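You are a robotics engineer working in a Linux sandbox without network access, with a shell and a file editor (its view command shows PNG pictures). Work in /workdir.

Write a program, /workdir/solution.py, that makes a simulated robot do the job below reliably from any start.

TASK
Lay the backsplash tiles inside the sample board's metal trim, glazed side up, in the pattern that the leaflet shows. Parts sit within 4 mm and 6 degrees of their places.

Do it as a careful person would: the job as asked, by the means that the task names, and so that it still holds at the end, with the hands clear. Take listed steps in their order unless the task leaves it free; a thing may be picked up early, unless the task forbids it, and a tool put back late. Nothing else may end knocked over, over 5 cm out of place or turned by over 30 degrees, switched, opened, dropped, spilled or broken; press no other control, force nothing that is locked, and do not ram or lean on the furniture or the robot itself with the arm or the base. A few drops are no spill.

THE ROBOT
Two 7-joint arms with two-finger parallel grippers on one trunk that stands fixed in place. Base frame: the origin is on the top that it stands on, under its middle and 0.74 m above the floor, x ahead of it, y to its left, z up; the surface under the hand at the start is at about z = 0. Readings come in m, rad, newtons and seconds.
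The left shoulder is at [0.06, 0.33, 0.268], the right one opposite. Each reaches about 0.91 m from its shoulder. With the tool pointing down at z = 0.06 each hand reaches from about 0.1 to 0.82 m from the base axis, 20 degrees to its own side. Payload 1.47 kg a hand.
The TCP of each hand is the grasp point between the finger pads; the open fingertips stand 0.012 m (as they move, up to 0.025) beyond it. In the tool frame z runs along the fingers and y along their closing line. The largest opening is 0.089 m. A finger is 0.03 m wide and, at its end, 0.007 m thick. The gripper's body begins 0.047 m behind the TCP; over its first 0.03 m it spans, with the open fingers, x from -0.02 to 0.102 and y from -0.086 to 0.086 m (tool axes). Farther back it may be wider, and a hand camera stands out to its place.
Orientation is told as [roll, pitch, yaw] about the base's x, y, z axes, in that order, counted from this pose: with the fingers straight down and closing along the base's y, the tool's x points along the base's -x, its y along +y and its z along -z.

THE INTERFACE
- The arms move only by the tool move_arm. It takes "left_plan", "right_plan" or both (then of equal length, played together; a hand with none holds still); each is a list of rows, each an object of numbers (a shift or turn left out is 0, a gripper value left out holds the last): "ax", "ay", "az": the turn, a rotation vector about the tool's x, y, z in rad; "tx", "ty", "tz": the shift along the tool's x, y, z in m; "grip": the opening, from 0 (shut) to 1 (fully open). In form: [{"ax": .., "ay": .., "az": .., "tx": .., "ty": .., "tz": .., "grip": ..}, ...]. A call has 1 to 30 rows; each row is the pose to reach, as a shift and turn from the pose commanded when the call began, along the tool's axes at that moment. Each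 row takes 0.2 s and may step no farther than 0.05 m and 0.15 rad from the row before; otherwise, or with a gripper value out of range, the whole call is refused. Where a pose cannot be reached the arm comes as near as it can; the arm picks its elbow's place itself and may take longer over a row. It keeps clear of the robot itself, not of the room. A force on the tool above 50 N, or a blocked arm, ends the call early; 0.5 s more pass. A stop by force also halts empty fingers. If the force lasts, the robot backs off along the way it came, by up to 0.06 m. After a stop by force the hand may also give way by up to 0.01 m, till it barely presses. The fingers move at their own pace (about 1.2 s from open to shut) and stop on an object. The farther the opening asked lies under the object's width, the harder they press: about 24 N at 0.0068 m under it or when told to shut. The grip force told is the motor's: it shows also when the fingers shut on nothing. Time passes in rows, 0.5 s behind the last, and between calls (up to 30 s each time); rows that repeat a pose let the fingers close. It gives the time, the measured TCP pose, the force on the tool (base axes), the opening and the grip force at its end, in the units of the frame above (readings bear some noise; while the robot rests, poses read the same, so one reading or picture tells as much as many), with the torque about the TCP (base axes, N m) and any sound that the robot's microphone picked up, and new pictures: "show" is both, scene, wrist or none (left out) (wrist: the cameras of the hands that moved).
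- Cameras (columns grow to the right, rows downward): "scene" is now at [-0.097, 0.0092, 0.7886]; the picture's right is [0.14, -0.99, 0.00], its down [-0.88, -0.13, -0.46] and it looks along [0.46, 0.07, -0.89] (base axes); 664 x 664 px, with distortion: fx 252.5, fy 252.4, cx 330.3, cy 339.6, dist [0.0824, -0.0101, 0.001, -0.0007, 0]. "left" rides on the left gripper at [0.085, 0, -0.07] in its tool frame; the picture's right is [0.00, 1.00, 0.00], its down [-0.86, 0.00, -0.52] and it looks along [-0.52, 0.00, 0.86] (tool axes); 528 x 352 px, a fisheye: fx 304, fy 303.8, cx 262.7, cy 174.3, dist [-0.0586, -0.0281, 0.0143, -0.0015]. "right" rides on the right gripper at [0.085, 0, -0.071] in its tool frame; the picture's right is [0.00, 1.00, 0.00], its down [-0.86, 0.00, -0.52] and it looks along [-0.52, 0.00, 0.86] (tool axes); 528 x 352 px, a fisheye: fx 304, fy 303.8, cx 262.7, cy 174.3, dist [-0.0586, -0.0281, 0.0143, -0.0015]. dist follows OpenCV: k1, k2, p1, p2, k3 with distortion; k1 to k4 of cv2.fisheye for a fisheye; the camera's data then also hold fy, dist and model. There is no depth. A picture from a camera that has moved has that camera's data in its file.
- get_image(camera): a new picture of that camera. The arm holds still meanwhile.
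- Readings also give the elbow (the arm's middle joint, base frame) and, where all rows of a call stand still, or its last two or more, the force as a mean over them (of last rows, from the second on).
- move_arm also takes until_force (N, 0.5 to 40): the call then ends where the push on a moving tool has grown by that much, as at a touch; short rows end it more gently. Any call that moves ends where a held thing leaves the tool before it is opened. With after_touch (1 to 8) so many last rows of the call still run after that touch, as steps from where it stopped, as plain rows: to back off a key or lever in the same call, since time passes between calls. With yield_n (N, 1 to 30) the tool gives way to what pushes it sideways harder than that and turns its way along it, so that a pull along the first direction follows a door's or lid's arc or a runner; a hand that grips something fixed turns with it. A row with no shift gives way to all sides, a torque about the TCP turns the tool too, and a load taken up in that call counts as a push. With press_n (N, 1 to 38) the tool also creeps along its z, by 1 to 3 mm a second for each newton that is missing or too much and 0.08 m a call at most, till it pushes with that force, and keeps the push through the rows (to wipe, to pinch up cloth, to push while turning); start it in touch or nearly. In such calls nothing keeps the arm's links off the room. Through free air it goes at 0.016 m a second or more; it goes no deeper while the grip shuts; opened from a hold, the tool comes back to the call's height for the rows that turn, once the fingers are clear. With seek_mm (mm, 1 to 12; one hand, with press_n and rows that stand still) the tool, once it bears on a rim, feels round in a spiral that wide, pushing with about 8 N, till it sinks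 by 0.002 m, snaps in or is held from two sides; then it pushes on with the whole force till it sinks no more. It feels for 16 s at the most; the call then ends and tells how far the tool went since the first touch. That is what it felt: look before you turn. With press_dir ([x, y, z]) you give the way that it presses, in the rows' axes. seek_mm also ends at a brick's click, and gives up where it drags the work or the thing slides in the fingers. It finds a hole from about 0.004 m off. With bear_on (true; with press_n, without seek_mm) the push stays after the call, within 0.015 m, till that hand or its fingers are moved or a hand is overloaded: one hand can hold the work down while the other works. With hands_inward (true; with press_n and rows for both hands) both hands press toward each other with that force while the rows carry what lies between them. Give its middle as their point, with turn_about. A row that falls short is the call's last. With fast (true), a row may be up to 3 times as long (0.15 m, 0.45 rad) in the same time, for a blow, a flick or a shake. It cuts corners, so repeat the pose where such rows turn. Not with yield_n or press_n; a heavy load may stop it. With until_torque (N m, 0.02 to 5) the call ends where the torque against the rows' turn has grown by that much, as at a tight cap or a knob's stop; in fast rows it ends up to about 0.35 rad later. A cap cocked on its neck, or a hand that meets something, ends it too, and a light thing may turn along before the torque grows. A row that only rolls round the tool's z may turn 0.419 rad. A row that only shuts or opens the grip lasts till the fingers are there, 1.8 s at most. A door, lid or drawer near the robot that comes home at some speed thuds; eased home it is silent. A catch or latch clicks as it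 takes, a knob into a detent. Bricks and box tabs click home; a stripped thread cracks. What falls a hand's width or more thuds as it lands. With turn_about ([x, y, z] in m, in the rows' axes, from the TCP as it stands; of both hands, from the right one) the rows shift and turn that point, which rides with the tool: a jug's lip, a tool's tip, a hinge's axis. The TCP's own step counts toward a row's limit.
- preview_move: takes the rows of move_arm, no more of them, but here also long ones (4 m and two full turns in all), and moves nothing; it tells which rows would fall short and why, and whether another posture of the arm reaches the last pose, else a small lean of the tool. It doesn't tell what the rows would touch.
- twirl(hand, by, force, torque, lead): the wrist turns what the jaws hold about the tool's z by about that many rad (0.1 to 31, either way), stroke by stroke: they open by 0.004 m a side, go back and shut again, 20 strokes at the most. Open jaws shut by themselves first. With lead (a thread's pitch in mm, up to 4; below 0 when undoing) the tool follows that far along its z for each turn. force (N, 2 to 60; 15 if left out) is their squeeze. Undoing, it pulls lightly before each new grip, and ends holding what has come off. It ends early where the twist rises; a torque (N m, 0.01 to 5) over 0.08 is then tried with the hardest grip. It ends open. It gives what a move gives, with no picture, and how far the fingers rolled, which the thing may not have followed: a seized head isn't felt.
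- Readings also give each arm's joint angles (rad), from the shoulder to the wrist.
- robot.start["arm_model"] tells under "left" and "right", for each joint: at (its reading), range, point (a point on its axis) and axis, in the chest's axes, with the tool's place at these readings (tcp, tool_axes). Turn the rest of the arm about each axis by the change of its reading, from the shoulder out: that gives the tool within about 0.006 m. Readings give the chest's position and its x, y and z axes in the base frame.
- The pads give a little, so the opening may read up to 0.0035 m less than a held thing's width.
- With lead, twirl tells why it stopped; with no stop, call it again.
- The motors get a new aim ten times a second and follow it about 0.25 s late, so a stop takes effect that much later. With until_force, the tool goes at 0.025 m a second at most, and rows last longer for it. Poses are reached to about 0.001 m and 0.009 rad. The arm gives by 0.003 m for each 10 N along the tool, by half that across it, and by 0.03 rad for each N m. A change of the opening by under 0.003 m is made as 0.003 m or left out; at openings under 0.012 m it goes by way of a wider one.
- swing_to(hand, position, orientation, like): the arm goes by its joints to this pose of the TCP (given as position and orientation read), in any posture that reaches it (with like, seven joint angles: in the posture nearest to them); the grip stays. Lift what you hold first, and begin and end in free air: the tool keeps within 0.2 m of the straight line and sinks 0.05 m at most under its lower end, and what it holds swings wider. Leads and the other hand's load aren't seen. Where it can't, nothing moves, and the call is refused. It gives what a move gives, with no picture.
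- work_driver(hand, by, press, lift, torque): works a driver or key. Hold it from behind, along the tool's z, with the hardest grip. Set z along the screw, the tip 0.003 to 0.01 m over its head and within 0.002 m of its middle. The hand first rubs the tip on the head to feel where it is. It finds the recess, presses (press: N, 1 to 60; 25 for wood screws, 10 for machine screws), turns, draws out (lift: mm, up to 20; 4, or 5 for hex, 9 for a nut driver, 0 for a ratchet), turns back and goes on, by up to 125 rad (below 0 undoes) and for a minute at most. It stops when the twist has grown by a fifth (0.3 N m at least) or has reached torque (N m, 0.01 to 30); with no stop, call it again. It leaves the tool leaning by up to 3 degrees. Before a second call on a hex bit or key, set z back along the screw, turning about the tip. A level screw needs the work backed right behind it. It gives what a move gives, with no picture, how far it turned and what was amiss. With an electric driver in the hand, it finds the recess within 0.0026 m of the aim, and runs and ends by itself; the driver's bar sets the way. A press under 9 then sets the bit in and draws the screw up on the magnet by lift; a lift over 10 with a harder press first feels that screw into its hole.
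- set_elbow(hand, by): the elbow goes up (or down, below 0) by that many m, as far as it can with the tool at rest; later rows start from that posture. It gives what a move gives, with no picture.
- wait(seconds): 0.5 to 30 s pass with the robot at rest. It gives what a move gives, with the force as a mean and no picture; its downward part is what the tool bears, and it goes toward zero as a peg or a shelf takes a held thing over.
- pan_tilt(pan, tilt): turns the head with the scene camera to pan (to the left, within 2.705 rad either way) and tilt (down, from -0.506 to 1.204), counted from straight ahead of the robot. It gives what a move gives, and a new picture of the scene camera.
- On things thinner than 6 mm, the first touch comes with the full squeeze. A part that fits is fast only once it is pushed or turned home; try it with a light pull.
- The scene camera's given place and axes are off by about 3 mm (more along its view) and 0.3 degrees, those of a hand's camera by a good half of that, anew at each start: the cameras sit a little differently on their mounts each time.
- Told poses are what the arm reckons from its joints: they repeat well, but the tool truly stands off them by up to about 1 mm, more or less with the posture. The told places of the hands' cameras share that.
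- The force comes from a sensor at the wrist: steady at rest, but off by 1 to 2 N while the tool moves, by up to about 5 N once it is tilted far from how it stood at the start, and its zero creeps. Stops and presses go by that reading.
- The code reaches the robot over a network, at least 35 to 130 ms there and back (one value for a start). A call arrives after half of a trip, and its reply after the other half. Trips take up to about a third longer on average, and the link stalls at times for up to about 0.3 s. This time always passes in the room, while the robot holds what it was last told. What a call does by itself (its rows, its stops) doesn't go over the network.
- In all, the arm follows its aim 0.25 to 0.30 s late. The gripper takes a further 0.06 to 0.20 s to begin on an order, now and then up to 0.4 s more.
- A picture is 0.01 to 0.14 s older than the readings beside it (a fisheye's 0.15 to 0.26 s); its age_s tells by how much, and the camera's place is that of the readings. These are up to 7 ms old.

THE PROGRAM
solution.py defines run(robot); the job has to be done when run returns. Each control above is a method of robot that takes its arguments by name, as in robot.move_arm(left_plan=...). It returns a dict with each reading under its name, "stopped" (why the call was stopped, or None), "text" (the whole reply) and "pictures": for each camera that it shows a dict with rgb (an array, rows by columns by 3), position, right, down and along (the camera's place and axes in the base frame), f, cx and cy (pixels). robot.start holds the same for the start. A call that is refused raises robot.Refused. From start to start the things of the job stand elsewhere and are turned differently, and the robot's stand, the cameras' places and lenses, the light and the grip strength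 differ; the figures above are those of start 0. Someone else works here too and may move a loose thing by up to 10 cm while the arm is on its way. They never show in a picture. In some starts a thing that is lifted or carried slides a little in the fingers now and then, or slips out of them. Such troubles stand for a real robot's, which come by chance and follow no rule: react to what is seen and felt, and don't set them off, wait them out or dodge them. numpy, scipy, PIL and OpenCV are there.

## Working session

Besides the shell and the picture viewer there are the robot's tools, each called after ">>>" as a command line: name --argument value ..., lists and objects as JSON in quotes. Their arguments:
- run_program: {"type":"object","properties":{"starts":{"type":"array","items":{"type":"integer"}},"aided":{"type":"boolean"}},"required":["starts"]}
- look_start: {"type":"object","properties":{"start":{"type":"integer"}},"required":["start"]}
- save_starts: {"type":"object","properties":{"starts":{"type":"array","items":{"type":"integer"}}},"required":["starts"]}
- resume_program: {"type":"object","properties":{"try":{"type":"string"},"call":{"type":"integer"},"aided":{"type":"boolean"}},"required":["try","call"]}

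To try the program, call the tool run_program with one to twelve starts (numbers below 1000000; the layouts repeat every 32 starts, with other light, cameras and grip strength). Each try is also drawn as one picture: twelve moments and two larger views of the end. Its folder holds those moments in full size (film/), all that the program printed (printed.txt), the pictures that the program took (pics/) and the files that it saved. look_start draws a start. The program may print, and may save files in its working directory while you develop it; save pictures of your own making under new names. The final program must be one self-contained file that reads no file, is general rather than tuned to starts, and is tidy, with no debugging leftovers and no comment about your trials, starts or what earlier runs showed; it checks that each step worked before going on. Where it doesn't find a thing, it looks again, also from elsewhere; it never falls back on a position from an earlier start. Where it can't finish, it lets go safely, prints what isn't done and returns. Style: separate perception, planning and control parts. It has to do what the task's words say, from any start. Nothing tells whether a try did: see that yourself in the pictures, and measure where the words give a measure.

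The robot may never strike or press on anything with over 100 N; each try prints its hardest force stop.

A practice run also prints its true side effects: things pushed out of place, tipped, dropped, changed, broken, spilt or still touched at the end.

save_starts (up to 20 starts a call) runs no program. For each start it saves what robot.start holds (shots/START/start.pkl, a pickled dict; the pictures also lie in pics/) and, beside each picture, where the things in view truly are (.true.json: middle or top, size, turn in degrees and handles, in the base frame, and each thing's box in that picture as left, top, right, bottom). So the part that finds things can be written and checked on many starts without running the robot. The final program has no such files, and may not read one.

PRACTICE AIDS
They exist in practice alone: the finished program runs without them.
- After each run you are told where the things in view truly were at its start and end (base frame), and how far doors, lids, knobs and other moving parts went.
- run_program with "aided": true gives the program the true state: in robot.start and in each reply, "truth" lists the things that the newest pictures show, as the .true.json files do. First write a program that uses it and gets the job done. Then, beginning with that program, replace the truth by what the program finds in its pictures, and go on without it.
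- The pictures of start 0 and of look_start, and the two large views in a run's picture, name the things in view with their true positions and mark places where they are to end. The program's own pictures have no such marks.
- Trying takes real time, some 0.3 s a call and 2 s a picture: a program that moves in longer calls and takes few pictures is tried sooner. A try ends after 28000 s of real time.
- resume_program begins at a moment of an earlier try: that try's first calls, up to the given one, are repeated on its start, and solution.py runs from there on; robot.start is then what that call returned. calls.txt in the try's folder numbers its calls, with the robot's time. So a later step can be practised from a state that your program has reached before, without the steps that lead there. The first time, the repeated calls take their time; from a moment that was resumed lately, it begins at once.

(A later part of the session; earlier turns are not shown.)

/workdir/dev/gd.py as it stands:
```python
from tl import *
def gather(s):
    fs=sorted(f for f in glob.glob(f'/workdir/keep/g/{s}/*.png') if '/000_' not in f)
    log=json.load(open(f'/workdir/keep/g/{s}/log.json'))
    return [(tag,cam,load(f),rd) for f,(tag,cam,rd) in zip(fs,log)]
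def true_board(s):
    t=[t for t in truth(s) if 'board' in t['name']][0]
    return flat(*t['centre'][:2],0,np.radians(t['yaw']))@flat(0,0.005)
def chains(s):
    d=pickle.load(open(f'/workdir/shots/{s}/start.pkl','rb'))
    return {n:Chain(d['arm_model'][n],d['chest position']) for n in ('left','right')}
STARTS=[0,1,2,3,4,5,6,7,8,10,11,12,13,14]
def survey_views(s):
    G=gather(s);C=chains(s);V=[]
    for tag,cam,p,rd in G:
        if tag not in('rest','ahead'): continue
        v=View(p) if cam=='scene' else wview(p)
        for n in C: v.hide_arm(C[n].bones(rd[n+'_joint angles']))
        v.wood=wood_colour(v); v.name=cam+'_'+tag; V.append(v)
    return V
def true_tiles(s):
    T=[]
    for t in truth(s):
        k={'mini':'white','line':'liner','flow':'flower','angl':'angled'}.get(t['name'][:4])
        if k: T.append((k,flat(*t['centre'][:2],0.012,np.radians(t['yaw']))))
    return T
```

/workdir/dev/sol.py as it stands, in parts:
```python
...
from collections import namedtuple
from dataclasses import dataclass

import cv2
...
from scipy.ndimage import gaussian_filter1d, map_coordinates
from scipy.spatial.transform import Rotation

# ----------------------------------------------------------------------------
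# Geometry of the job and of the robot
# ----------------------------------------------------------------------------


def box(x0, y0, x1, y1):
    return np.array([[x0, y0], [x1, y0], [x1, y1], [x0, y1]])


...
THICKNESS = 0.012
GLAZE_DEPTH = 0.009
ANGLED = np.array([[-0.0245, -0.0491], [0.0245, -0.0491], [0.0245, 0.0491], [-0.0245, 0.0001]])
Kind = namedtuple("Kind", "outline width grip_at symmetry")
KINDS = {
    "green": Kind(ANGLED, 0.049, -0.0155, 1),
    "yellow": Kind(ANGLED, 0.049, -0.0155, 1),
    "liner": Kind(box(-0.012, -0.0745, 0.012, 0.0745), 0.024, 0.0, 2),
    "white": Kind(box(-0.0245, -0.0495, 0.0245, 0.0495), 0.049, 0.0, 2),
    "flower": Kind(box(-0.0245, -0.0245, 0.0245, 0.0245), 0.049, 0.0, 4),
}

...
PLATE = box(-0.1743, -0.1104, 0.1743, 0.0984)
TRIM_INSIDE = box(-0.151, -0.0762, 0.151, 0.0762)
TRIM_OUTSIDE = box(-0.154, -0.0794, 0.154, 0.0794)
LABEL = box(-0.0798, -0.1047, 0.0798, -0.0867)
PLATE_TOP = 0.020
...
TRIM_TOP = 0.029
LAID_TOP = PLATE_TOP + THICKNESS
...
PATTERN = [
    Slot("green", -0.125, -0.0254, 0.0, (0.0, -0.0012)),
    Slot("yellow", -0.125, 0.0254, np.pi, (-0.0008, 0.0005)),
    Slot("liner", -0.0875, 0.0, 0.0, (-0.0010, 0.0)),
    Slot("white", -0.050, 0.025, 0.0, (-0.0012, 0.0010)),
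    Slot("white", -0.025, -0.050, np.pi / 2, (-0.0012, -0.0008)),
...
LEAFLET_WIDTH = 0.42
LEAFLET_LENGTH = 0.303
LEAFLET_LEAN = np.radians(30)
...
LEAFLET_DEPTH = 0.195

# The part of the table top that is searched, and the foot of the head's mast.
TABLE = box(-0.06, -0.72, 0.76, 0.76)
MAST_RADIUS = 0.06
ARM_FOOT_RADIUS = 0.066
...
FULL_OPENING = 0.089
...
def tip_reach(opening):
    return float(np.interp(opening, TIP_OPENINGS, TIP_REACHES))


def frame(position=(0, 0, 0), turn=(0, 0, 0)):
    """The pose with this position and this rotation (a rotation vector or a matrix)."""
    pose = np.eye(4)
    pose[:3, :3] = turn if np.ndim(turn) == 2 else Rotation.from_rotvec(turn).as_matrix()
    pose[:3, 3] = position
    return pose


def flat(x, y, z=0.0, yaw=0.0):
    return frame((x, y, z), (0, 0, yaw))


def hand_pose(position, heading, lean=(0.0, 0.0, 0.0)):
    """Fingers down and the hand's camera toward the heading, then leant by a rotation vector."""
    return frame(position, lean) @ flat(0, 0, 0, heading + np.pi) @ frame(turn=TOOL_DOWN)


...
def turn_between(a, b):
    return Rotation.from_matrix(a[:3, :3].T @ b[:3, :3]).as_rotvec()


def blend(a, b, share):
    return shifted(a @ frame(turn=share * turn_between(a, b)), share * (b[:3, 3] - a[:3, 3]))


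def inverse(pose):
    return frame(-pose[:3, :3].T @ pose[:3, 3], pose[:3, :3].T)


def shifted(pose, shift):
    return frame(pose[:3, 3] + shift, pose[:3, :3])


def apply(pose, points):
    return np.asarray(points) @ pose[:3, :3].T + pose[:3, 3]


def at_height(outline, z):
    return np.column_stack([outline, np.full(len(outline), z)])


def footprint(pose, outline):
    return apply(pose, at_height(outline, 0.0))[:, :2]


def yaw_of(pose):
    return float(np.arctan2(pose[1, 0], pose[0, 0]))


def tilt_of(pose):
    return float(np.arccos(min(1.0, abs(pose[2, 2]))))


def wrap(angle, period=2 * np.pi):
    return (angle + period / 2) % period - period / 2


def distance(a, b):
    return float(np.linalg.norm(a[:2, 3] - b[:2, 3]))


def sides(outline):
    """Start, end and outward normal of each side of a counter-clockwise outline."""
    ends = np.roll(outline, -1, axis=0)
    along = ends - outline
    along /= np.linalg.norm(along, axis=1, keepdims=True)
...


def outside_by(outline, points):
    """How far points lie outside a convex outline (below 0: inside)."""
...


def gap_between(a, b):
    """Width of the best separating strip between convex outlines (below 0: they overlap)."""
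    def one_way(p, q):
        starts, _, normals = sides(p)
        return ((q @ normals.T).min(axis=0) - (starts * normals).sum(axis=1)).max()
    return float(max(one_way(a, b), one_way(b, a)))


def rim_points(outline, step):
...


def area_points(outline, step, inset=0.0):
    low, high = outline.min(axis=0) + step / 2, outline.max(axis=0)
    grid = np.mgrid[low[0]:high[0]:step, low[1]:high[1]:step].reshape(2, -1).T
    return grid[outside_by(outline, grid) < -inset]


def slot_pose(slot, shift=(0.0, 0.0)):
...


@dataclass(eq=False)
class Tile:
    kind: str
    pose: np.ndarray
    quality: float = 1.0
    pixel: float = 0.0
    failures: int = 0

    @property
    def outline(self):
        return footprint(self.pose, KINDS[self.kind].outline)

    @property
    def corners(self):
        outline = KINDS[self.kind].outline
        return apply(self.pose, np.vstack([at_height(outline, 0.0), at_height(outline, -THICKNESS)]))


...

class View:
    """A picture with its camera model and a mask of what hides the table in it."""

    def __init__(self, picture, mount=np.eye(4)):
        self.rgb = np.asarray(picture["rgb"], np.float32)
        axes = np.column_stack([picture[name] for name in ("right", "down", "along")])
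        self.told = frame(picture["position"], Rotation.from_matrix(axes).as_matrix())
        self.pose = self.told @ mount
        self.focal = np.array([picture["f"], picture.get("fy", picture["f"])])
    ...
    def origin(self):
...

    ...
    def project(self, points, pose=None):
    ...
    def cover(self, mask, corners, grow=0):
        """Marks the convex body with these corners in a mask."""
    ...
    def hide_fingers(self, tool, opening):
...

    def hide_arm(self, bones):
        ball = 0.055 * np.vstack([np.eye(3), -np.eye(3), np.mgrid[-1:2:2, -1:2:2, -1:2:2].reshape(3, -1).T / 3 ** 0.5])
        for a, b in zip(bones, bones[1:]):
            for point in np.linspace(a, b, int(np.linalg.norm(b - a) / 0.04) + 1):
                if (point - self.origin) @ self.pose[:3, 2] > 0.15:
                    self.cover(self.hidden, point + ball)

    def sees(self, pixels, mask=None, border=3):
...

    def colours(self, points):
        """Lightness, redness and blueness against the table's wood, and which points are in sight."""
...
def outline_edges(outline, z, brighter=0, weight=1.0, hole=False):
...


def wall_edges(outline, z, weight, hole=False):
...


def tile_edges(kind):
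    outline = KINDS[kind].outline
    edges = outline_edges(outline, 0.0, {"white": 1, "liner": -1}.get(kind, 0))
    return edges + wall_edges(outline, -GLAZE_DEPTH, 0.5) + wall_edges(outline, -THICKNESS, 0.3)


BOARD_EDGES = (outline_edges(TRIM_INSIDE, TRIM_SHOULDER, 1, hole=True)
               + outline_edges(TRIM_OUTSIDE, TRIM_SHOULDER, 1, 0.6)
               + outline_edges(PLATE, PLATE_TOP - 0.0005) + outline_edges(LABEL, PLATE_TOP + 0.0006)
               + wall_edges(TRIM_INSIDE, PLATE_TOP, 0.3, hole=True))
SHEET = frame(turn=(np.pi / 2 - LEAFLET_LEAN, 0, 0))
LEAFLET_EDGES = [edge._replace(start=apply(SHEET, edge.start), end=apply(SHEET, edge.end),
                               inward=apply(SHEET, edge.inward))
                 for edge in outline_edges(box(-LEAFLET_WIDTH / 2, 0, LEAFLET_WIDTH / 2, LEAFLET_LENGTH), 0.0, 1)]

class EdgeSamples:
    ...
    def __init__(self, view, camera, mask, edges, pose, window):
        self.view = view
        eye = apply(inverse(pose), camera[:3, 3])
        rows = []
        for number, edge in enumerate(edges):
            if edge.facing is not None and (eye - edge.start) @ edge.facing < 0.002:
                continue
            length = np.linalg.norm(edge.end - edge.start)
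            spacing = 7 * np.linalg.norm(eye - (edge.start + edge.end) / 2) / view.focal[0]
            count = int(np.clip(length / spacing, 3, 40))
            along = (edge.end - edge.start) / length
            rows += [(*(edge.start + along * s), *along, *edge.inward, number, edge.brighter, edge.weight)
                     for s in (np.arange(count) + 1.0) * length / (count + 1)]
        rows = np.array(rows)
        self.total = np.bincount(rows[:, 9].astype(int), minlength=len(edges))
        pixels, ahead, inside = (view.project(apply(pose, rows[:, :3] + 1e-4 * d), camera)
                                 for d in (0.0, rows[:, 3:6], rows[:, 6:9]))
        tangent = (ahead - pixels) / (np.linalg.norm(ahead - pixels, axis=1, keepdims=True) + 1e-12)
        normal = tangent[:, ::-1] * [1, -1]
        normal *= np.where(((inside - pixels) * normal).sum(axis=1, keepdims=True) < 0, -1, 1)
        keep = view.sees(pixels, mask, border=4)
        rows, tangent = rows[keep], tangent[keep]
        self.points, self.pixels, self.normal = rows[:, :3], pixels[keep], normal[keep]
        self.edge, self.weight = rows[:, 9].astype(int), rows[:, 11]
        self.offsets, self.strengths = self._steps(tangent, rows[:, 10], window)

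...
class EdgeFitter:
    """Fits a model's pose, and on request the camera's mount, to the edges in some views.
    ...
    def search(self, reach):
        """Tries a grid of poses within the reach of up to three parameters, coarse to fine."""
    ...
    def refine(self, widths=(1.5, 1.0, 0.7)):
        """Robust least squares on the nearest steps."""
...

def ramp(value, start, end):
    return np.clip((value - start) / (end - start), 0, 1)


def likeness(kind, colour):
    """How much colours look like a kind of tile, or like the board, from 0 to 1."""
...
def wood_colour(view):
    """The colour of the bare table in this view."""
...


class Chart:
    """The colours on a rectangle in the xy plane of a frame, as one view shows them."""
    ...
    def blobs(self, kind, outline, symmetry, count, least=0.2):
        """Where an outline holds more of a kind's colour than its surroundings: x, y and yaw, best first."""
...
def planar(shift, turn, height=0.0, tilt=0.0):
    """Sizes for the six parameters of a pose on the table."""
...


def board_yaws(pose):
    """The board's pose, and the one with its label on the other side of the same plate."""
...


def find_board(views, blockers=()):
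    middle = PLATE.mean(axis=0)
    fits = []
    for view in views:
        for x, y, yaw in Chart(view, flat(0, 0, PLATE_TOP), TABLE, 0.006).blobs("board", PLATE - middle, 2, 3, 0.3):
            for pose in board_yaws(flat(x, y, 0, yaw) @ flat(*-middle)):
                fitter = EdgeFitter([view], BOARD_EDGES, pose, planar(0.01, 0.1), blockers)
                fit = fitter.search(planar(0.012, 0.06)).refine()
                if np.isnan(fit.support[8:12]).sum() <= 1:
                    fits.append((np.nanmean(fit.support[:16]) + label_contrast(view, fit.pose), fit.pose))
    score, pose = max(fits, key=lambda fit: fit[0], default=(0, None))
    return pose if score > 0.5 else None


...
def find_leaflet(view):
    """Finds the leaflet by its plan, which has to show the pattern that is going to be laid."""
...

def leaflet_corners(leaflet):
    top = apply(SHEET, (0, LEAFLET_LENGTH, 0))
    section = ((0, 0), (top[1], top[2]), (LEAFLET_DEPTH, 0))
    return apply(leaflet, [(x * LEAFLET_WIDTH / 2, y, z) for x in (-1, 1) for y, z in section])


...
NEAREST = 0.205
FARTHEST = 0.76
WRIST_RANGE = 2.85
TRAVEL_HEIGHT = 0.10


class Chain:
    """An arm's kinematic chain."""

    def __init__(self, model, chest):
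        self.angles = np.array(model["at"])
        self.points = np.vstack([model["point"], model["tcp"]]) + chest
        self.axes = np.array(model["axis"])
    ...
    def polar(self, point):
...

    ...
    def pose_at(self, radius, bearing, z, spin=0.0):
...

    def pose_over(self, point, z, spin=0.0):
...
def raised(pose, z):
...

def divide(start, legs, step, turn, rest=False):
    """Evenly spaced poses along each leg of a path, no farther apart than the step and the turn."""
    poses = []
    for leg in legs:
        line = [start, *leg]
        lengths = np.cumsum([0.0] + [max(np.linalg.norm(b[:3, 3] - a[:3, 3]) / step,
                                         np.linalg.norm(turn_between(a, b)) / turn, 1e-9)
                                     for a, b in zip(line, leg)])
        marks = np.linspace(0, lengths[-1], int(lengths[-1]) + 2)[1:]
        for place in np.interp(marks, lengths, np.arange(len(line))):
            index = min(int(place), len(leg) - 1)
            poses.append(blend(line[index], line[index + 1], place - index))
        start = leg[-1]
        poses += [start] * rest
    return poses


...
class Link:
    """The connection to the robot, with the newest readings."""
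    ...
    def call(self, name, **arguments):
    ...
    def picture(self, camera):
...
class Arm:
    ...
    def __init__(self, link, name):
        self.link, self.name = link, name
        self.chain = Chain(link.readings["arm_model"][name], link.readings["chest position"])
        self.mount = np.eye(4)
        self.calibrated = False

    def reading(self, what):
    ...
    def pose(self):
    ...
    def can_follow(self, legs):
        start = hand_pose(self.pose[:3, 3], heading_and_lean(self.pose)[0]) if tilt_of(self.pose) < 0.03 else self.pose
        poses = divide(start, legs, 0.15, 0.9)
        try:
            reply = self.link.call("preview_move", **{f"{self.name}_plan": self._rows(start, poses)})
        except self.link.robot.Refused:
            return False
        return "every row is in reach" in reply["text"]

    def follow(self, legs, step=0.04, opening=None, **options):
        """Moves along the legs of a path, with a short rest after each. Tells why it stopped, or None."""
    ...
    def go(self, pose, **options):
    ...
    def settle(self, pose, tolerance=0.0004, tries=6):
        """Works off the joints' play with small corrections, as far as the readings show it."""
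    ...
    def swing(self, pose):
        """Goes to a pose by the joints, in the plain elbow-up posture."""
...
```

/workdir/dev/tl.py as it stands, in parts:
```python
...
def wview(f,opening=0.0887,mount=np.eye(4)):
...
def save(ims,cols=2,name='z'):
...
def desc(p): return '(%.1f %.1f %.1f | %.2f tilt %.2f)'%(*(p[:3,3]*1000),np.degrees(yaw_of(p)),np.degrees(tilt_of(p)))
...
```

View /workdir/pics/z.png

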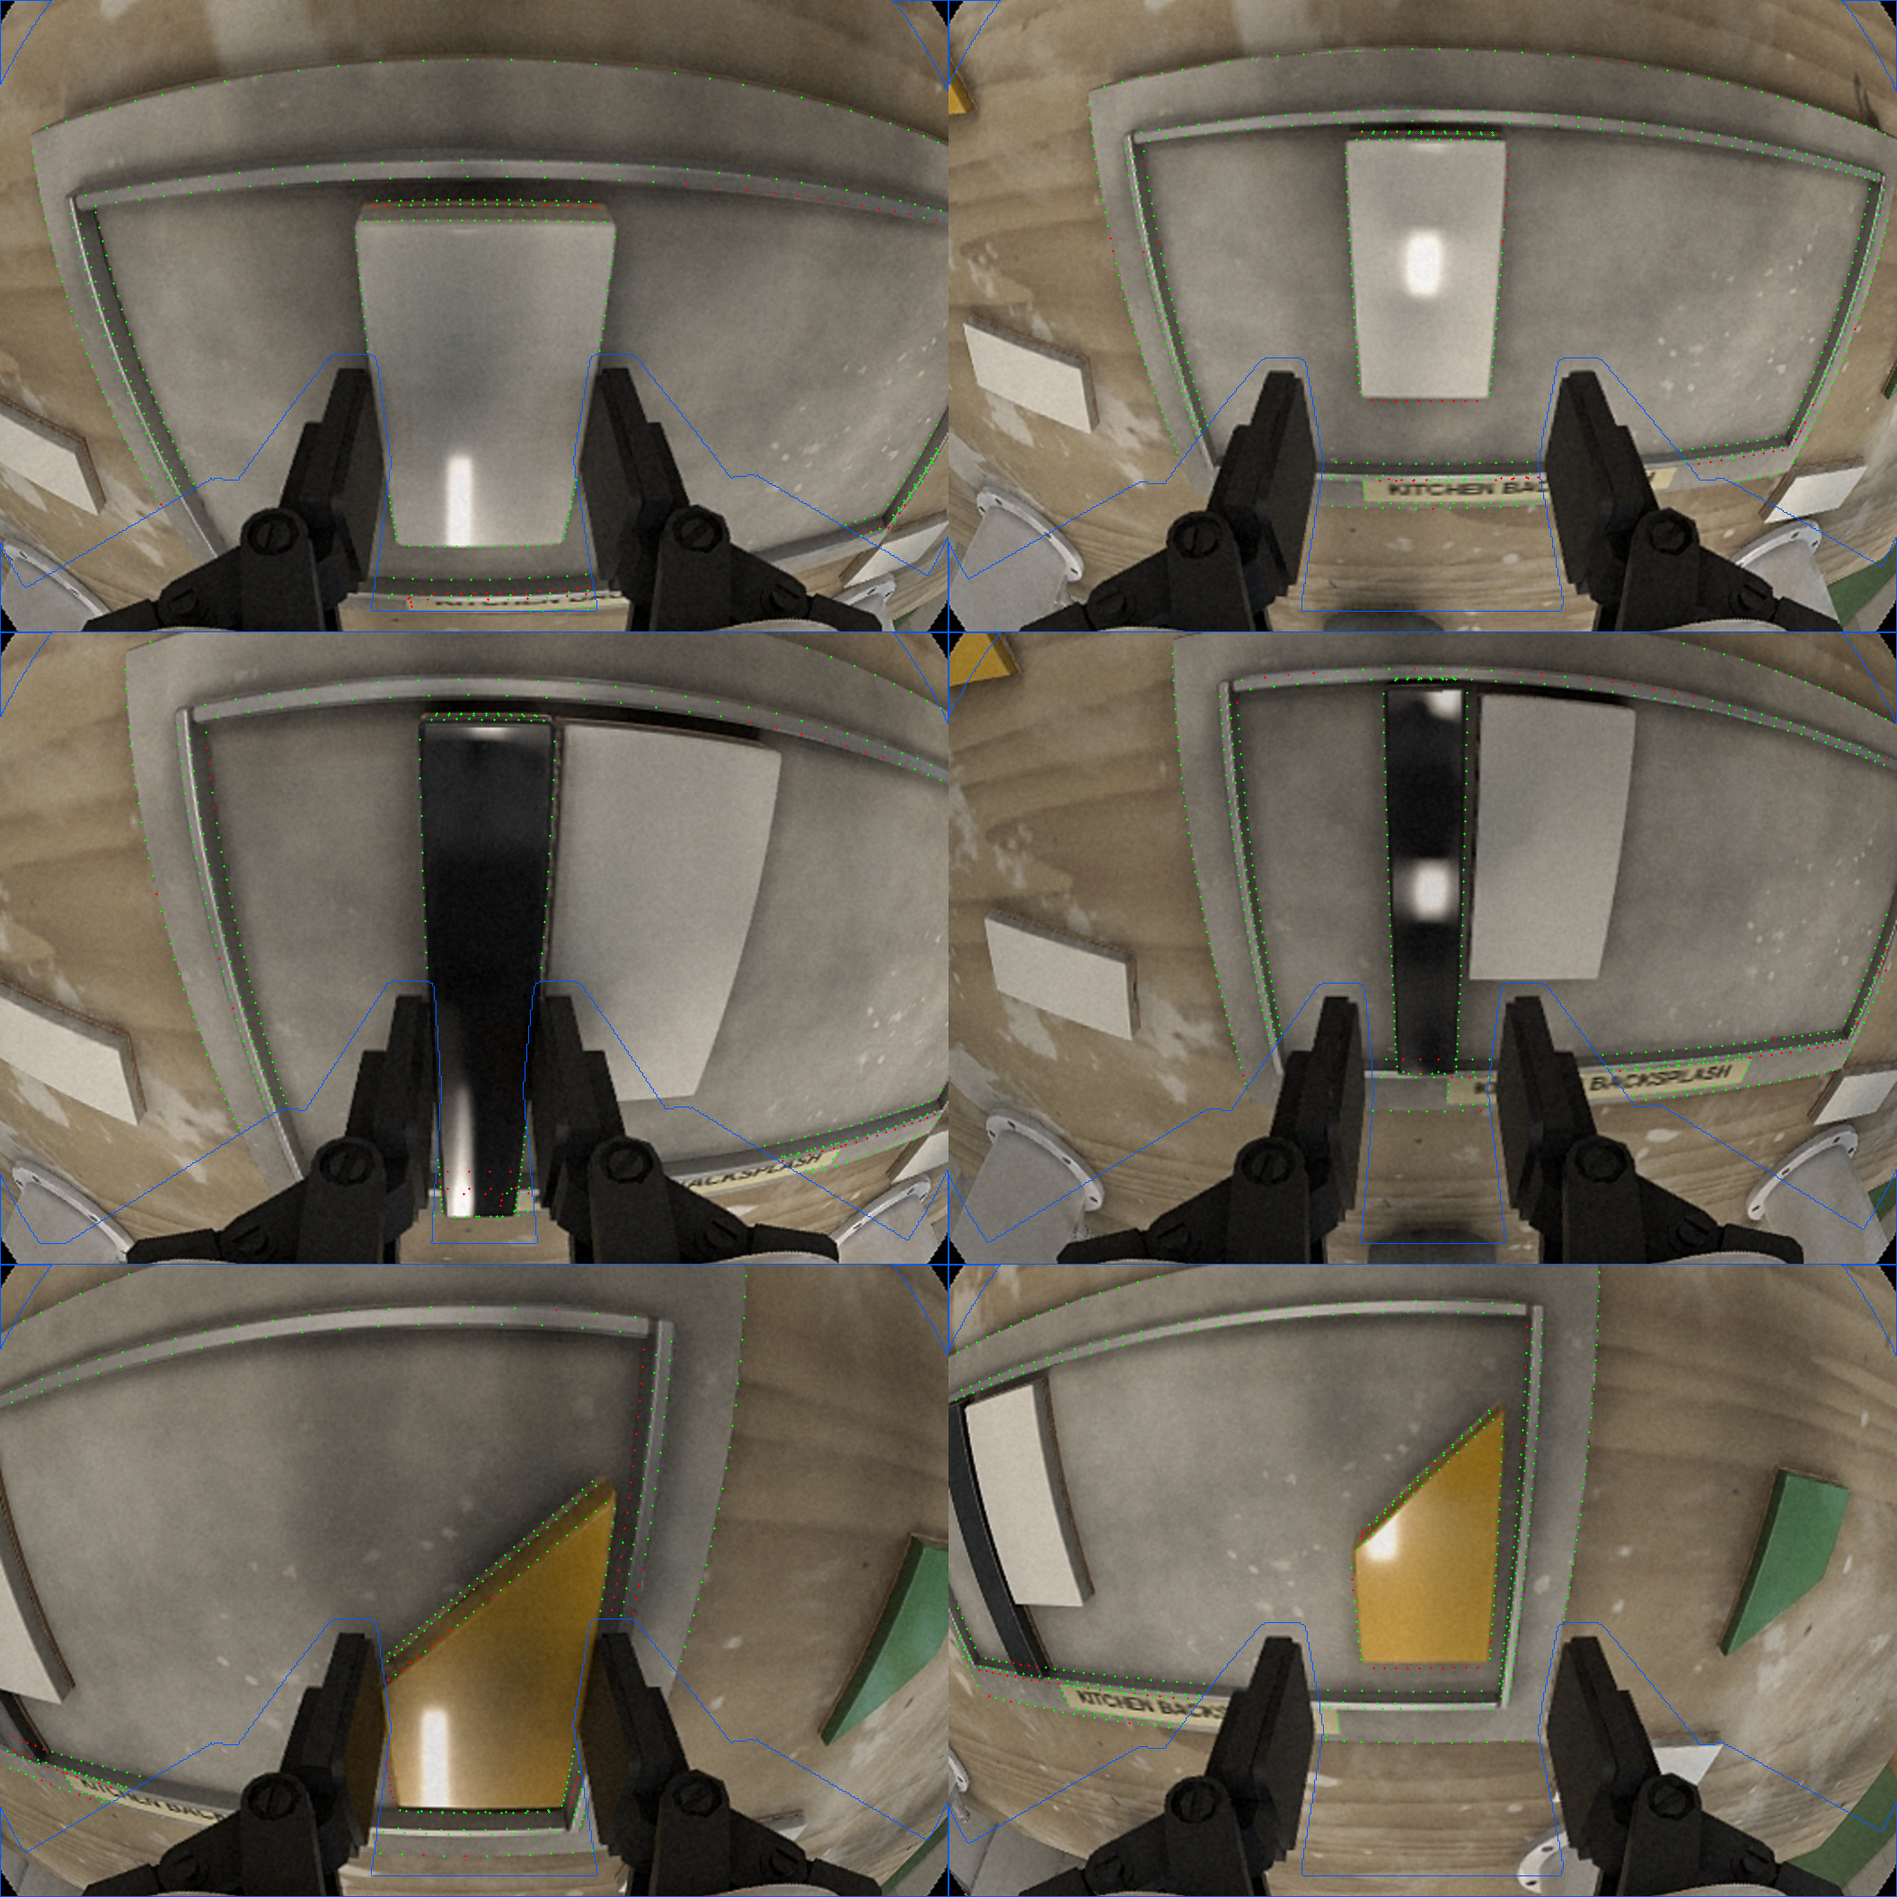

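```bash
cd /workdir/dev; cat > t10.py <<'E'
from gd import *
ims=[]
for n,(x0,y0) in ((86,(180,95)),(86,(270,95)),(83,(170,90)),(105,(215,25)),(131,(180,60)),(128,(180,120))):
    im=np.array(Image.open(f'../keep/exp2/{n:03d}_right.png').convert('RGB'))[y0:y0+70,x0:x0+100]
    ims.append(cv2.resize(np.clip(im*1.3,0,255).astype(np.uint8),None,fx=6,fy=6,interpolation=cv2.INTER_CUBIC))
save(ims,3)
SIG=[.01,.01,.0003,.0005,.0005,.05]+[.002]*3+[.004]*3
G=gather(1);V=survey_views(1)
f=EdgeFitter([wview(p) for tag,cam,p,rd in G if tag=='cal' and cam=='right'],BOARD_EDGES,true_board(1),SIG).refine((4,2.5,1.5,1,0.7))
M=f.mount
def inset(o,d):
    s,e,n=sides(o);c=(s*n).sum(1)-d
    return np.array([np.linalg.solve(np.array([n[i-1],n[i]]),[c[i-1],c[i]]) for i in range(len(o))])
data=[]
for kind,c,yaw,ns in (('white',(0.435,-0.292),-89,(79,83,86)),('liner',(0.416,-0.475),95,(102,105,109)),('yellow',(0.457,-0.403),-81,(124,128,131))):
    w=KINDS[kind].width
    for n,o in zip(ns,(w+.014,w+.014,w)):
        v=wview(f'../keep/exp2/{n:03d}_right.png',o,M);v.wood=V[2].wood;data.append((kind,v,flat(*c,0.012,np.radians(yaw))))
for i in (0,0.0003,0.0006):
  for d in (0,0.0005,0.001,0.0015):
    Q=[];Z=[]
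    for kind,v,P in data:
        o=KINDS[kind].outline
        E=outline_edges(inset(o,i),-d,{"white":1,"liner":-1}.get(kind,0))+wall_edges(o,-GLAZE_DEPTH,0.5)+wall_edges(o,-THICKNESS,0.3)
        g=EdgeFitter([v],E,P,planar(.01,.2)).search(planar(.005,.05)).refine();Q.append(g.quality)
        h=EdgeFitter([v],E,g.pose,planar(.01,.2,.005)).refine();Z.append(h.pose[2,3]*1000-12)
    print(i,d,np.array(Q),np.mean(Q).round(2),np.array(Z).round(1))
E
python3 t10.py
```

```text
0 0 [0.73 0.57 0.56 0.87 0.62 0.59 0.81 0.59 0.54] 0.65 [-3.1 -2.  -1.9 -2.2 -3.9 -3.8 -0.7 -3.   1.3]
0 0.0005 [0.78 0.67 0.62 0.88 0.68 0.63 0.8  0.61 0.51] 0.69 [-2.6 -1.5 -1.4 -1.7 -3.4 -3.3 -0.2 -2.4 -2. ]
0 0.001 [0.82 0.81 0.76 0.9  0.75 0.71 0.77 0.65 0.57] 0.75 [-2.1 -1.  -0.9 -1.2 -2.9 -2.8 -3.3 -1.7 -1.4]
0 0.0015 [0.85 0.9  0.86 0.91 0.81 0.75 0.82 0.67 0.65] 0.8 [-1.6 -0.5 -0.4 -0.7 -2.4 -1.6 -2.8 -1.2 -0.7]
0.0003 0 [0.89 0.83 0.74 0.88 0.84 0.83 0.87 0.67 0.56] 0.79 [-1.2 -1.  -1.  -0.5 -1.9 -1.1 -2.4 -2.  -2. ]
0.0003 0.0005 [0.91 0.92 0.85 0.89 0.9  0.89 0.9  0.74 0.63] 0.85 [-0.9 -0.5 -0.5  0.  -0.7 -0.6 -1.9 -1.4 -1.3]
0.0003 0.001 [0.91 0.95 0.9  0.88 0.92 0.92 0.92 0.8  0.72] 0.88 [-0.4  0.  -0.   0.6 -0.2 -0.1 -1.3 -0.7 -0.6]
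0.0003 0.0015 [0.92 0.92 0.86 0.87 0.9  0.92 0.93 0.83 0.75] 0.88 [ 0.1  0.5  0.4  1.1 -0.2 -0.2 -0.9 -0.1  0.1]
0.0006 0 [0.92 0.93 0.88 0.77 0.86 0.87 0.94 0.79 0.71] 0.85 [ 0.5  0.  -0.2  7.   1.6  0.6 -0.1 -0.4 -0.2]
0.0006 0.0005 [0.89 0.9  0.87 0.76 0.84 0.85 0.94 0.81 0.68] 0.84 [ 0.8  0.5  0.3  7.5  2.1  1.1  0.3 -0.4 -0.6]
0.0006 0.001 [0.86 0.81 0.75 0.74 0.81 0.81 0.92 0.82 0.73] 0.81 [ 1.3  1.1  0.5  8.1  2.6 -0.2  0.8  0.2  0.1]
0.0006 0.0015 [0.82 0.68 0.66 0.73 0.77 0.8  0.91 0.78 0.69] 0.76 [1.8 1.6 1.1 8.6 3.1 0.2 1.2 0.9 0.8]
```

View /workdir/pics/z.png

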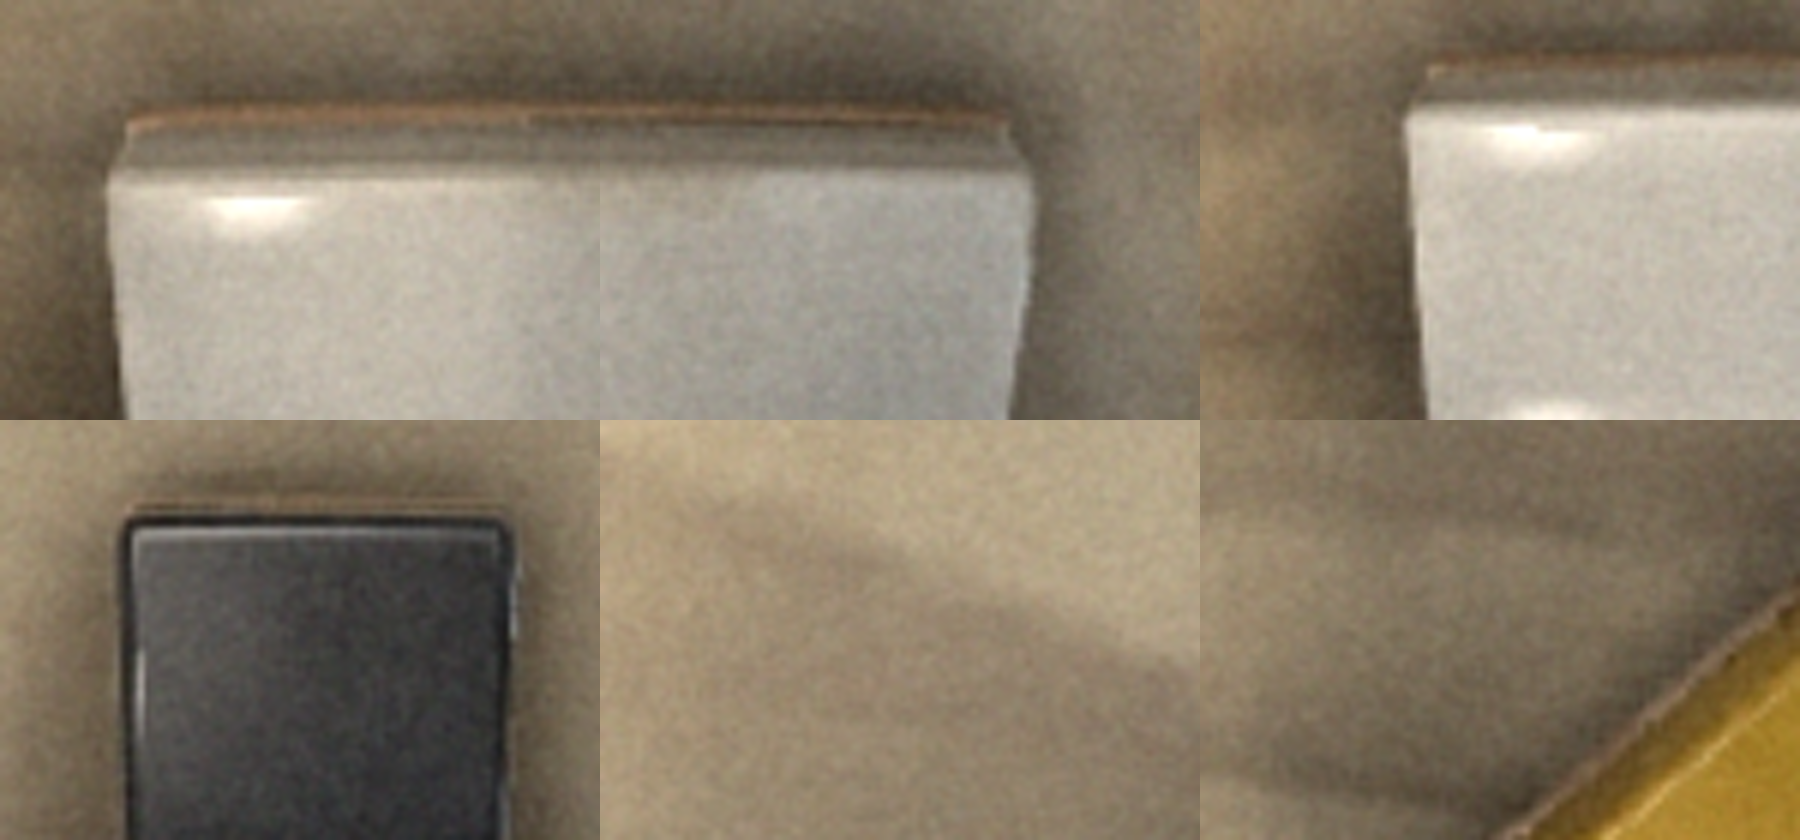

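```bash
cd /workdir/dev; cat > t11.py <<'E'
from gd import *
ims=[]
for s in STARTS:
    V=survey_views(s);v=V[0]
    y,x=np.meshgrid(np.arange(1.0,-1.0,-.005),np.arange(1.0,-.3,-.005))
    im=np.zeros((*x.shape,3),np.uint8)
    for v in (V[1],V[2],V[0]):
        uv=v.project(np.dstack([x,y,0*x]));k=v.sees(uv);uv=uv.astype(np.float32)
        im[k]=cv2.remap(v.rgb.astype(np.uint8),uv[...,0],uv[...,1],cv2.INTER_LINEAR)[k]
    cv2.rectangle(im,(int((1-.56)/.005),int((1-.6)/.005)),(int((1+.56)/.005),int(1/.005)),(255,0,0),1)
    cv2.rectangle(im,(int((1-.76)/.005),int((1-.76)/.005)),(int((1+.72)/.005),int(1.06/.005)),(0,0,255),1)
    ims.append(im)
save(ims,4)
E
python3 t11.py
```

```text
(no output)
```

View /workdir/pics/z.png

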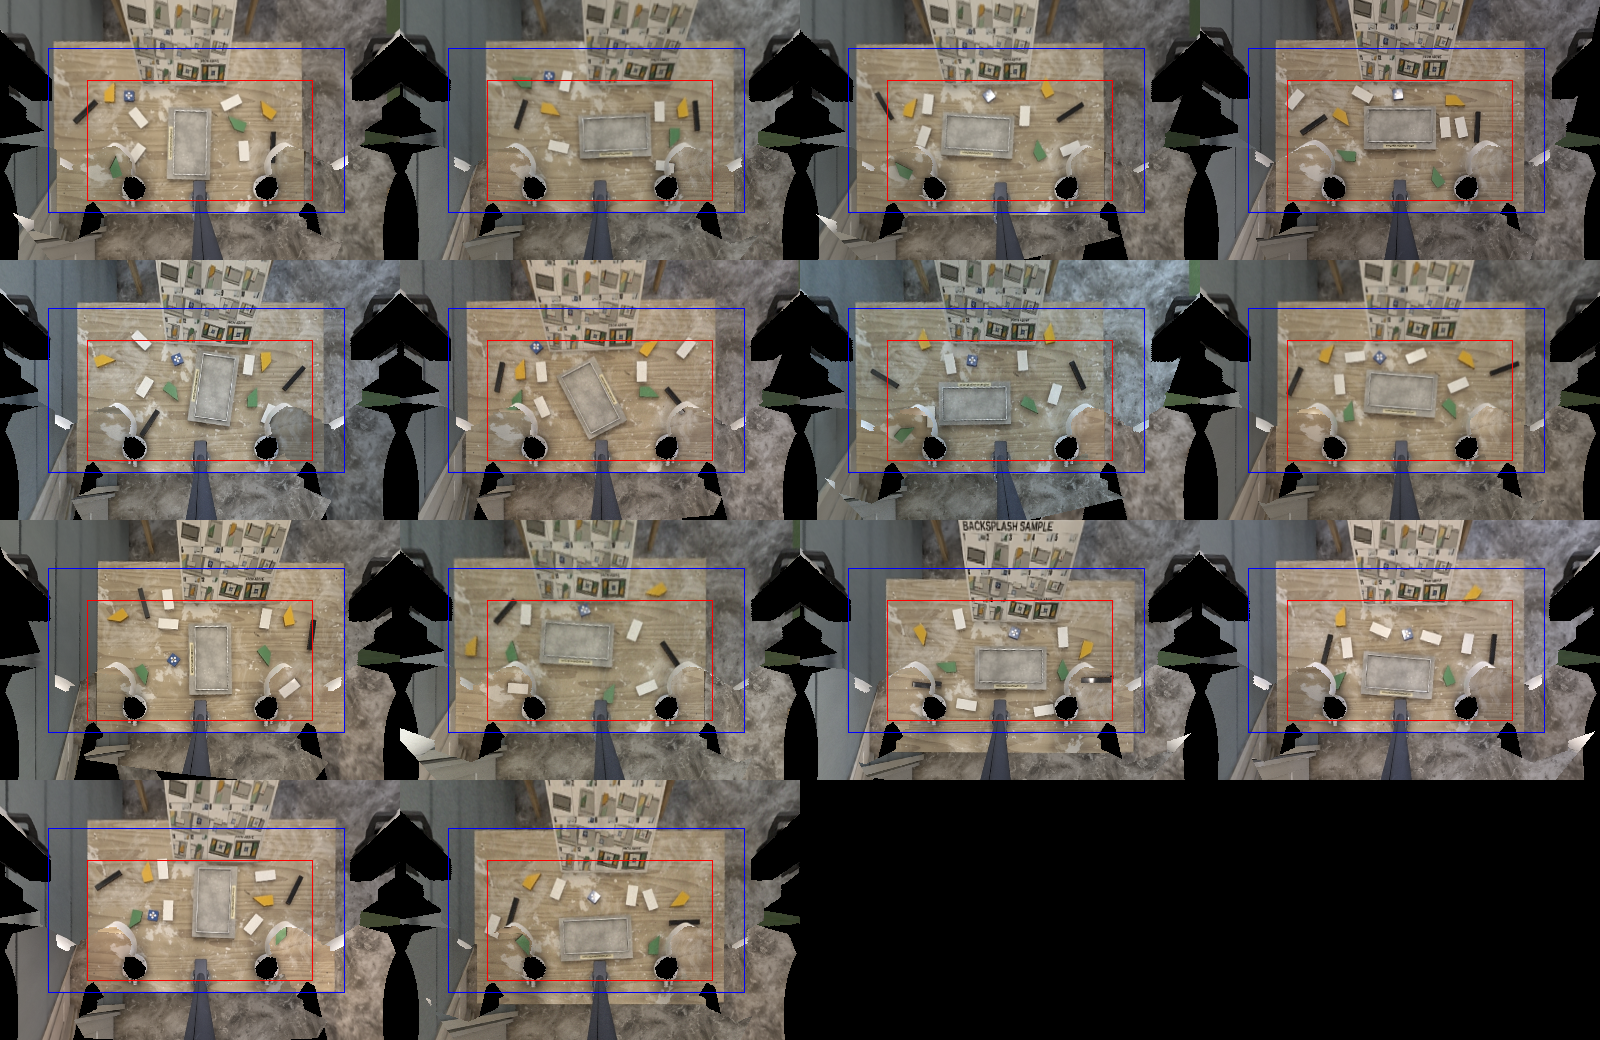

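```bash
cd /workdir/dev
python3 - <<'E'
s=open('p1_model.py').read()
s=s.replace("from dataclasses import dataclass\n","from dataclasses import dataclass, field\n")
s=s.replace("from scipy.spatial.transform","from scipy.optimize import linprog\nfrom scipy.spatial.transform")
s=s.replace('''GLAZE_DEPTH = 0.009
''','''GLAZE_DEPTH = 0.009
EASED_BY = (0.0003, 0.0011)
''')
s=s.replace('''Kind = namedtuple("Kind", "outline width grip_at symmetry")
KINDS = {
    "green": Kind(ANGLED, 0.049, -0.0155, 1),
    "yellow": Kind(ANGLED, 0.049, -0.0155, 1),
    "liner": Kind(box(-0.012, -0.0745, 0.012, 0.0745), 0.024, 0.0, 2),
    "white": Kind(box(-0.0245, -0.0495, 0.0245, 0.0495), 0.049, 0.0, 2),
    "flower": Kind(box(-0.0245, -0.0245, 0.0245, 0.0245), 0.049, 0.0, 4),
}''','''Kind = namedtuple("Kind", "outline middle width grips symmetry")
KINDS = {
    "green": Kind(ANGLED, (0.0027, -0.0109), 0.049, (-0.016, -0.026), 1),
    "yellow": Kind(ANGLED, (0.0027, -0.0109), 0.049, (-0.016, -0.026), 1),
    "liner": Kind(box(-0.012, -0.0745, 0.012, 0.0745), (0, 0), 0.024, (0, 0.015, -0.015, 0.03, -0.03), 2),
    "white": Kind(box(-0.0245, -0.0495, 0.0245, 0.0495), (0, 0), 0.049, (0, 0.012, -0.012, 0.024, -0.024), 2),
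    "flower": Kind(box(-0.0245, -0.0245, 0.0245, 0.0245), (0, 0), 0.049, (0,), 4),
}''')
s=s.replace('''LABEL = box(''','''TRIM_BARS = [box(-0.154, -0.0794, 0.154, -0.0762), box(-0.154, 0.0762, 0.154, 0.0794),
             box(-0.154, -0.0794, -0.151, 0.0794), box(0.151, -0.0794, 0.154, 0.0794)]
LABEL = box(''')
s=s.replace('''# The part of the table top that is searched, and the foot of the head's mast.
TABLE = box(-0.06, -0.72, 0.76, 0.76)
''','''# Where things are looked for, and the robot's own parts that stand on the table.
SEARCHED = box(-0.06, -0.8, 0.78, 0.8)
''')
s=s.replace('''def gap_between(a, b):
    """Width of the best separating strip between convex outlines (below 0: they overlap)."""
    def one_way(p, q):
        starts, _, normals = sides(p)
        return ((q @ normals.T).min(axis=0) - (starts * normals).sum(axis=1)).max()
    return float(max(one_way(a, b), one_way(b, a)))
''','''def gap_between(a, b, shifts=np.zeros(2)):
    """Width of the best separating strip between convex outlines (below 0: they overlap), a being shifted."""
    def one_way(p, q, moved):
        starts, _, normals = sides(p)
        return ((q @ normals.T).min(axis=0) - (starts * normals).sum(axis=1) + moved @ normals.T).max(axis=-1)
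    return np.maximum(one_way(a, b, -shifts), one_way(b, a, shifts))


def inset(outline, by):
    starts, _, normals = sides(outline)
    levels = (starts * normals).sum(axis=1) - by
    return np.array([np.linalg.solve(normals[[i - 1, i]], levels[[i - 1, i]]) for i in range(len(outline))])


def disc(centre, radius):
    angles = np.arange(12) * np.pi / 6
    return np.asarray(centre) + radius * np.column_stack([np.cos(angles), np.sin(angles)])
''')
s=s.replace('''def area_points(outline, step, inset=0.0):
    low, high = outline.min(axis=0) + step / 2, outline.max(axis=0)
    grid = np.mgrid[low[0]:high[0]:step, low[1]:high[1]:step].reshape(2, -1).T
    return grid[outside_by(outline, grid) < -inset]
''','''def area_points(outline, step):
    low, high = outline.min(axis=0), outline.max(axis=0)
    low = low + (high - low) % step / 2
    grid = np.mgrid[low[0]:high[0]:step, low[1]:high[1]:step].reshape(2, -1).T
    return grid[outside_by(outline, grid) < 1e-9]
''')
i=s.index('@dataclass(eq=False)')
s=s[:i]+'''def alike_poses(kind, pose):
    """The poses in which a tile of this kind covers the same place."""
    symmetry = KINDS[kind].symmetry
    return [pose @ flat(0, 0, 0, 2 * np.pi * turn / symmetry) for turn in range(symmetry)]


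def nearest_alike(kind, pose, near):
    return min(alike_poses(kind, pose), key=lambda alike: abs(wrap(yaw_of(alike) - yaw_of(near))))


@dataclass(eq=False)
class Tile:
    kind: str
    pose: np.ndarray
    quality: float = 1.0
    tried: list = field(default_factory=list)

    @property
    def outline(self):
        return footprint(self.pose, KINDS[self.kind].outline)

    @property
    def corners(self):
        outline = KINDS[self.kind].outline
        return apply(self.pose, np.vstack([at_height(outline, 0.0), at_height(outline, -THICKNESS)]))

    @property
    def top(self):
        return float(self.corners[:, 2].max())


Solid = namedtuple("Solid", "outline top")


@dataclass
class Scene:
    """What is known to stand on the table. "laid" holds the laid tiles' poses on the board, by slot."""
    board: np.ndarray
    leaflet: np.ndarray
    table: np.ndarray
    feet: list
    loose: list = field(default_factory=list)
    laid: dict = field(default_factory=dict)

    def laid_tiles(self):
        return [Tile(PATTERN[index].kind, self.board @ pose) for index, pose in self.laid.items()]

    def supports(self, without=None):
        """What a tile can lie on, apart from the table."""
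        return ([Solid(footprint(self.board, PLATE), PLATE_TOP)]
                + [Solid(footprint(self.board, bar), TRIM_TOP) for bar in TRIM_BARS]
                + [Solid(tile.outline, tile.top) for tile in self.laid_tiles() + self.loose if tile is not without])

    def uprights(self):
        stand = footprint(self.leaflet, box(-LEAFLET_WIDTH / 2, 0, LEAFLET_WIDTH / 2, LEAFLET_DEPTH))
        outlines = [stand, disc((0, 0), MAST_RADIUS), *(disc(foot, ARM_FOOT_RADIUS) for foot in self.feet)]
        return [Solid(outline, LAID_TOP) for outline in outlines]

    def solids(self, without=None):
        return self.supports(without) + self.uprights()

    def on_board(self, tile):
        return gap_between(tile.outline, footprint(self.board, TRIM_INSIDE)) < 0 and tile.top > PLATE_TOP


'''
open('p1_model.py','w').write(s)

s=open('p2a_core.py').read()
s=s.replace('''    edges = outline_edges(outline, 0.0, {"white": 1, "liner": -1}.get(kind, 0))''','''    edges = outline_edges(inset(outline, EASED_BY[0]), -EASED_BY[1], {"white": 1, "liner": -1}.get(kind, 0))''')
s=s.replace('''               + wall_edges(TRIM_INSIDE, PLATE_TOP, 0.3, hole=True))
''','''               + wall_edges(TRIM_INSIDE, PLATE_TOP, 0.3, hole=True))
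BOARD_EDGES[14] = BOARD_EDGES[14]._replace(facing=np.array([0, -0.87, 0.5]))
''')
s=s.replace('''    def hide_arm(self''','''    def hide_leaflet(self, leaflet):
        for x in np.linspace(-0.5, 0.5, 7)[:-1] * LEAFLET_WIDTH:
            for y in np.linspace(0, 1, 5)[:-1] * LEAFLET_LENGTH:
                patch = apply(leaflet @ SHEET, at_height(box(x, y, x + LEAFLET_WIDTH / 6, y + LEAFLET_LENGTH / 4), 0))
                if ((patch - self.origin) @ self.pose[:3, 2] > 0.01).all():
                    self.cover(self.hidden, patch)

    def hide_arm(self''')
s=s.replace('''SHEET = frame(turn=(np.pi / 2 - LEAFLET_LEAN, 0, 0))
''','')
s=s.replace('''class View:''','''SHEET = frame(turn=(np.pi / 2 - LEAFLET_LEAN, 0, 0))


class View:''')
s=s.replace('''        rows = np.array(rows)
''','''        rows = np.array(rows).reshape(-1, 12)
''')
open('p2a_core.py','w').write(s)

s=open('p2b_find.py').read()
s=s.replace("flat(0, 0, PLATE_TOP), TABLE, 0.006","flat(0, 0, PLATE_TOP), SEARCHED, 0.006")
i=s.index('def leaflet_corners')
s=s[:i]+'''def find_table(view):
    """The table's outline: the searched area, cut off at both sides where the wood ends."""
    chart = Chart(view, np.eye(4), box(0.3, SEARCHED[0, 1], 0.7, SEARCHED[2, 1]), 0.005)
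    wooden = ((0.55 - likeness("board", chart.colour)) * chart.seen).sum(axis=0)
    ys = chart.points[0, :, 1]
    right, left = (ys[outward][np.cumsum(wooden[outward]).argmax()]
                   for outward in (np.flatnonzero(ys < -0.35)[::-1], np.flatnonzero(ys > 0.35)))
    return box(SEARCHED[0, 0], right, SEARCHED[2, 0], left)


def judge_tile(view, kind, fit):
    """The fitted tile with a mark from 0 to 1 for its edges and its colour together."""
    outline = KINDS[kind].outline
    points = area_points(inset(outline, 0.003), 0.004)
    if kind == "flower":
        points = points[outside_by(outline, points) > -0.009]
    colour, seen = view.colours(apply(fit.pose, at_height(points, 0.0)))
    edges = np.fmax(*fit.support.reshape(3, -1)[:2])
    if seen.mean() < 0.4 or np.isnan(edges).sum() > 1:
        return Tile(kind, fit.pose, 0.0)
    shade = np.percentile(likeness(kind, colour[seen]), 65)
    mark = (np.nanmean(edges) + np.nanmin(edges)) / 2 * ramp(shade, 0.0, 0.3) * (0.7 + 0.3 * seen.mean())
    return Tile(kind, fit.pose, float(mark * (0.8 if np.isnan(edges).any() else 1)))


def resting_pose(kind, pose, supports):
    """How a tile over this place lies on what is under it."""
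    outline = inset(KINDS[kind].outline, 0.0007)
    place = flat(*pose[:2, 3], 0, yaw_of(pose))
    points = np.vstack([rim_points(outline, 0.002), area_points(outline, 0.006)])
    heights = np.zeros(len(points))
    for solid in supports:
        heights = np.maximum(heights, solid.top * (outside_by(solid.outline, footprint(place, points)) < 0))
    if np.ptp(heights) < 0.001:
        return shifted(place, (0, 0, heights.max() + THICKNESS))
    slope_x, slope_y, level = linprog([*KINDS[kind].middle, 1], -at_height(points, 1.0), -heights,
                                      bounds=[(-0.6, 0.6), (-0.6, 0.6), (0, 1)]).x
    return place @ frame((0, 0, level + THICKNESS), (np.arctan(slope_y), -np.arctan(slope_x), 0))


def locate_tile(view, kind, guess, supports, shift=0.006, turn=0.1):
    """Fits a tile near a guess, in each way that it could lie there."""
    near = [solid for solid in supports if gap_between(Tile(kind, guess).outline, solid.outline) < 0.006]
    rests = []
    for offset in 0.0035 * np.array([(0, 0), *disc((0, 0), 1.0)[::2]])[:7 if near else 1]:
        rest = resting_pose(kind, shifted(guess, (*offset, 0)), near)
        if all(abs(rest[2, 3] - other[2, 3]) > 0.002 or np.linalg.norm(turn_between(rest, other)) > 0.05
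               for other in rests):
            rests.append(rest)
    tiles = []
    for rest in rests:
        ray = guess[:3, 3] - view.origin
        start = frame(view.origin + ray * (rest[2, 3] - view.origin[2]) / ray[2], rest[:3, :3])
        leaning = tilt_of(rest) > 0.02
        fitter = EdgeFitter([view], tile_edges(kind), start, planar(0.01, 0.2, 0.001 * leaning, 0.02 * leaning))
        tile = judge_tile(view, kind, fitter.search(planar(shift, turn)).refine())
        tile.quality *= 0.9 if leaning else 1.0
        tiles.append(tile)
    return max(tiles, key=lambda tile: tile.quality)


def spot_tiles(view, kinds, area, scene, also_on_board):
    """Candidates for loose tiles of these kinds within an area."""
    supports = Scene(scene.board, scene.leaflet, scene.table, scene.feet, [], scene.laid).supports()
    plate = footprint(scene.board, PLATE)
    found = []
    for height in (THICKNESS, LAID_TOP + 0.005)[:1 + also_on_board]:
        chart = Chart(view, flat(0, 0, height), area, 0.003)
        for kind in kinds:
            outline, symmetry = KINDS[kind].outline, KINDS[kind].symmetry
            for x, y, yaw in chart.blobs(kind, outline, symmetry, 10 if kind == "white" else 5):
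                point, guess = np.array([x, y]), flat(x, y, height, yaw)
                off_plate = outside_by(plate, point)
                if (off_plate < 0.01 if height == THICKNESS else off_plate > 0.04) or any(
                        outside_by(solid.outline, point) < 0 for solid in scene.uprights()):
                    continue
                if not any(tile.kind == kind and distance(tile.pose, guess) < 0.012 for tile in scene.laid_tiles()):
                    found.append(locate_tile(view, kind, guess, supports if also_on_board else [],
                                             0.006, 0.2 if kind == "flower" else 0.1))
    return found


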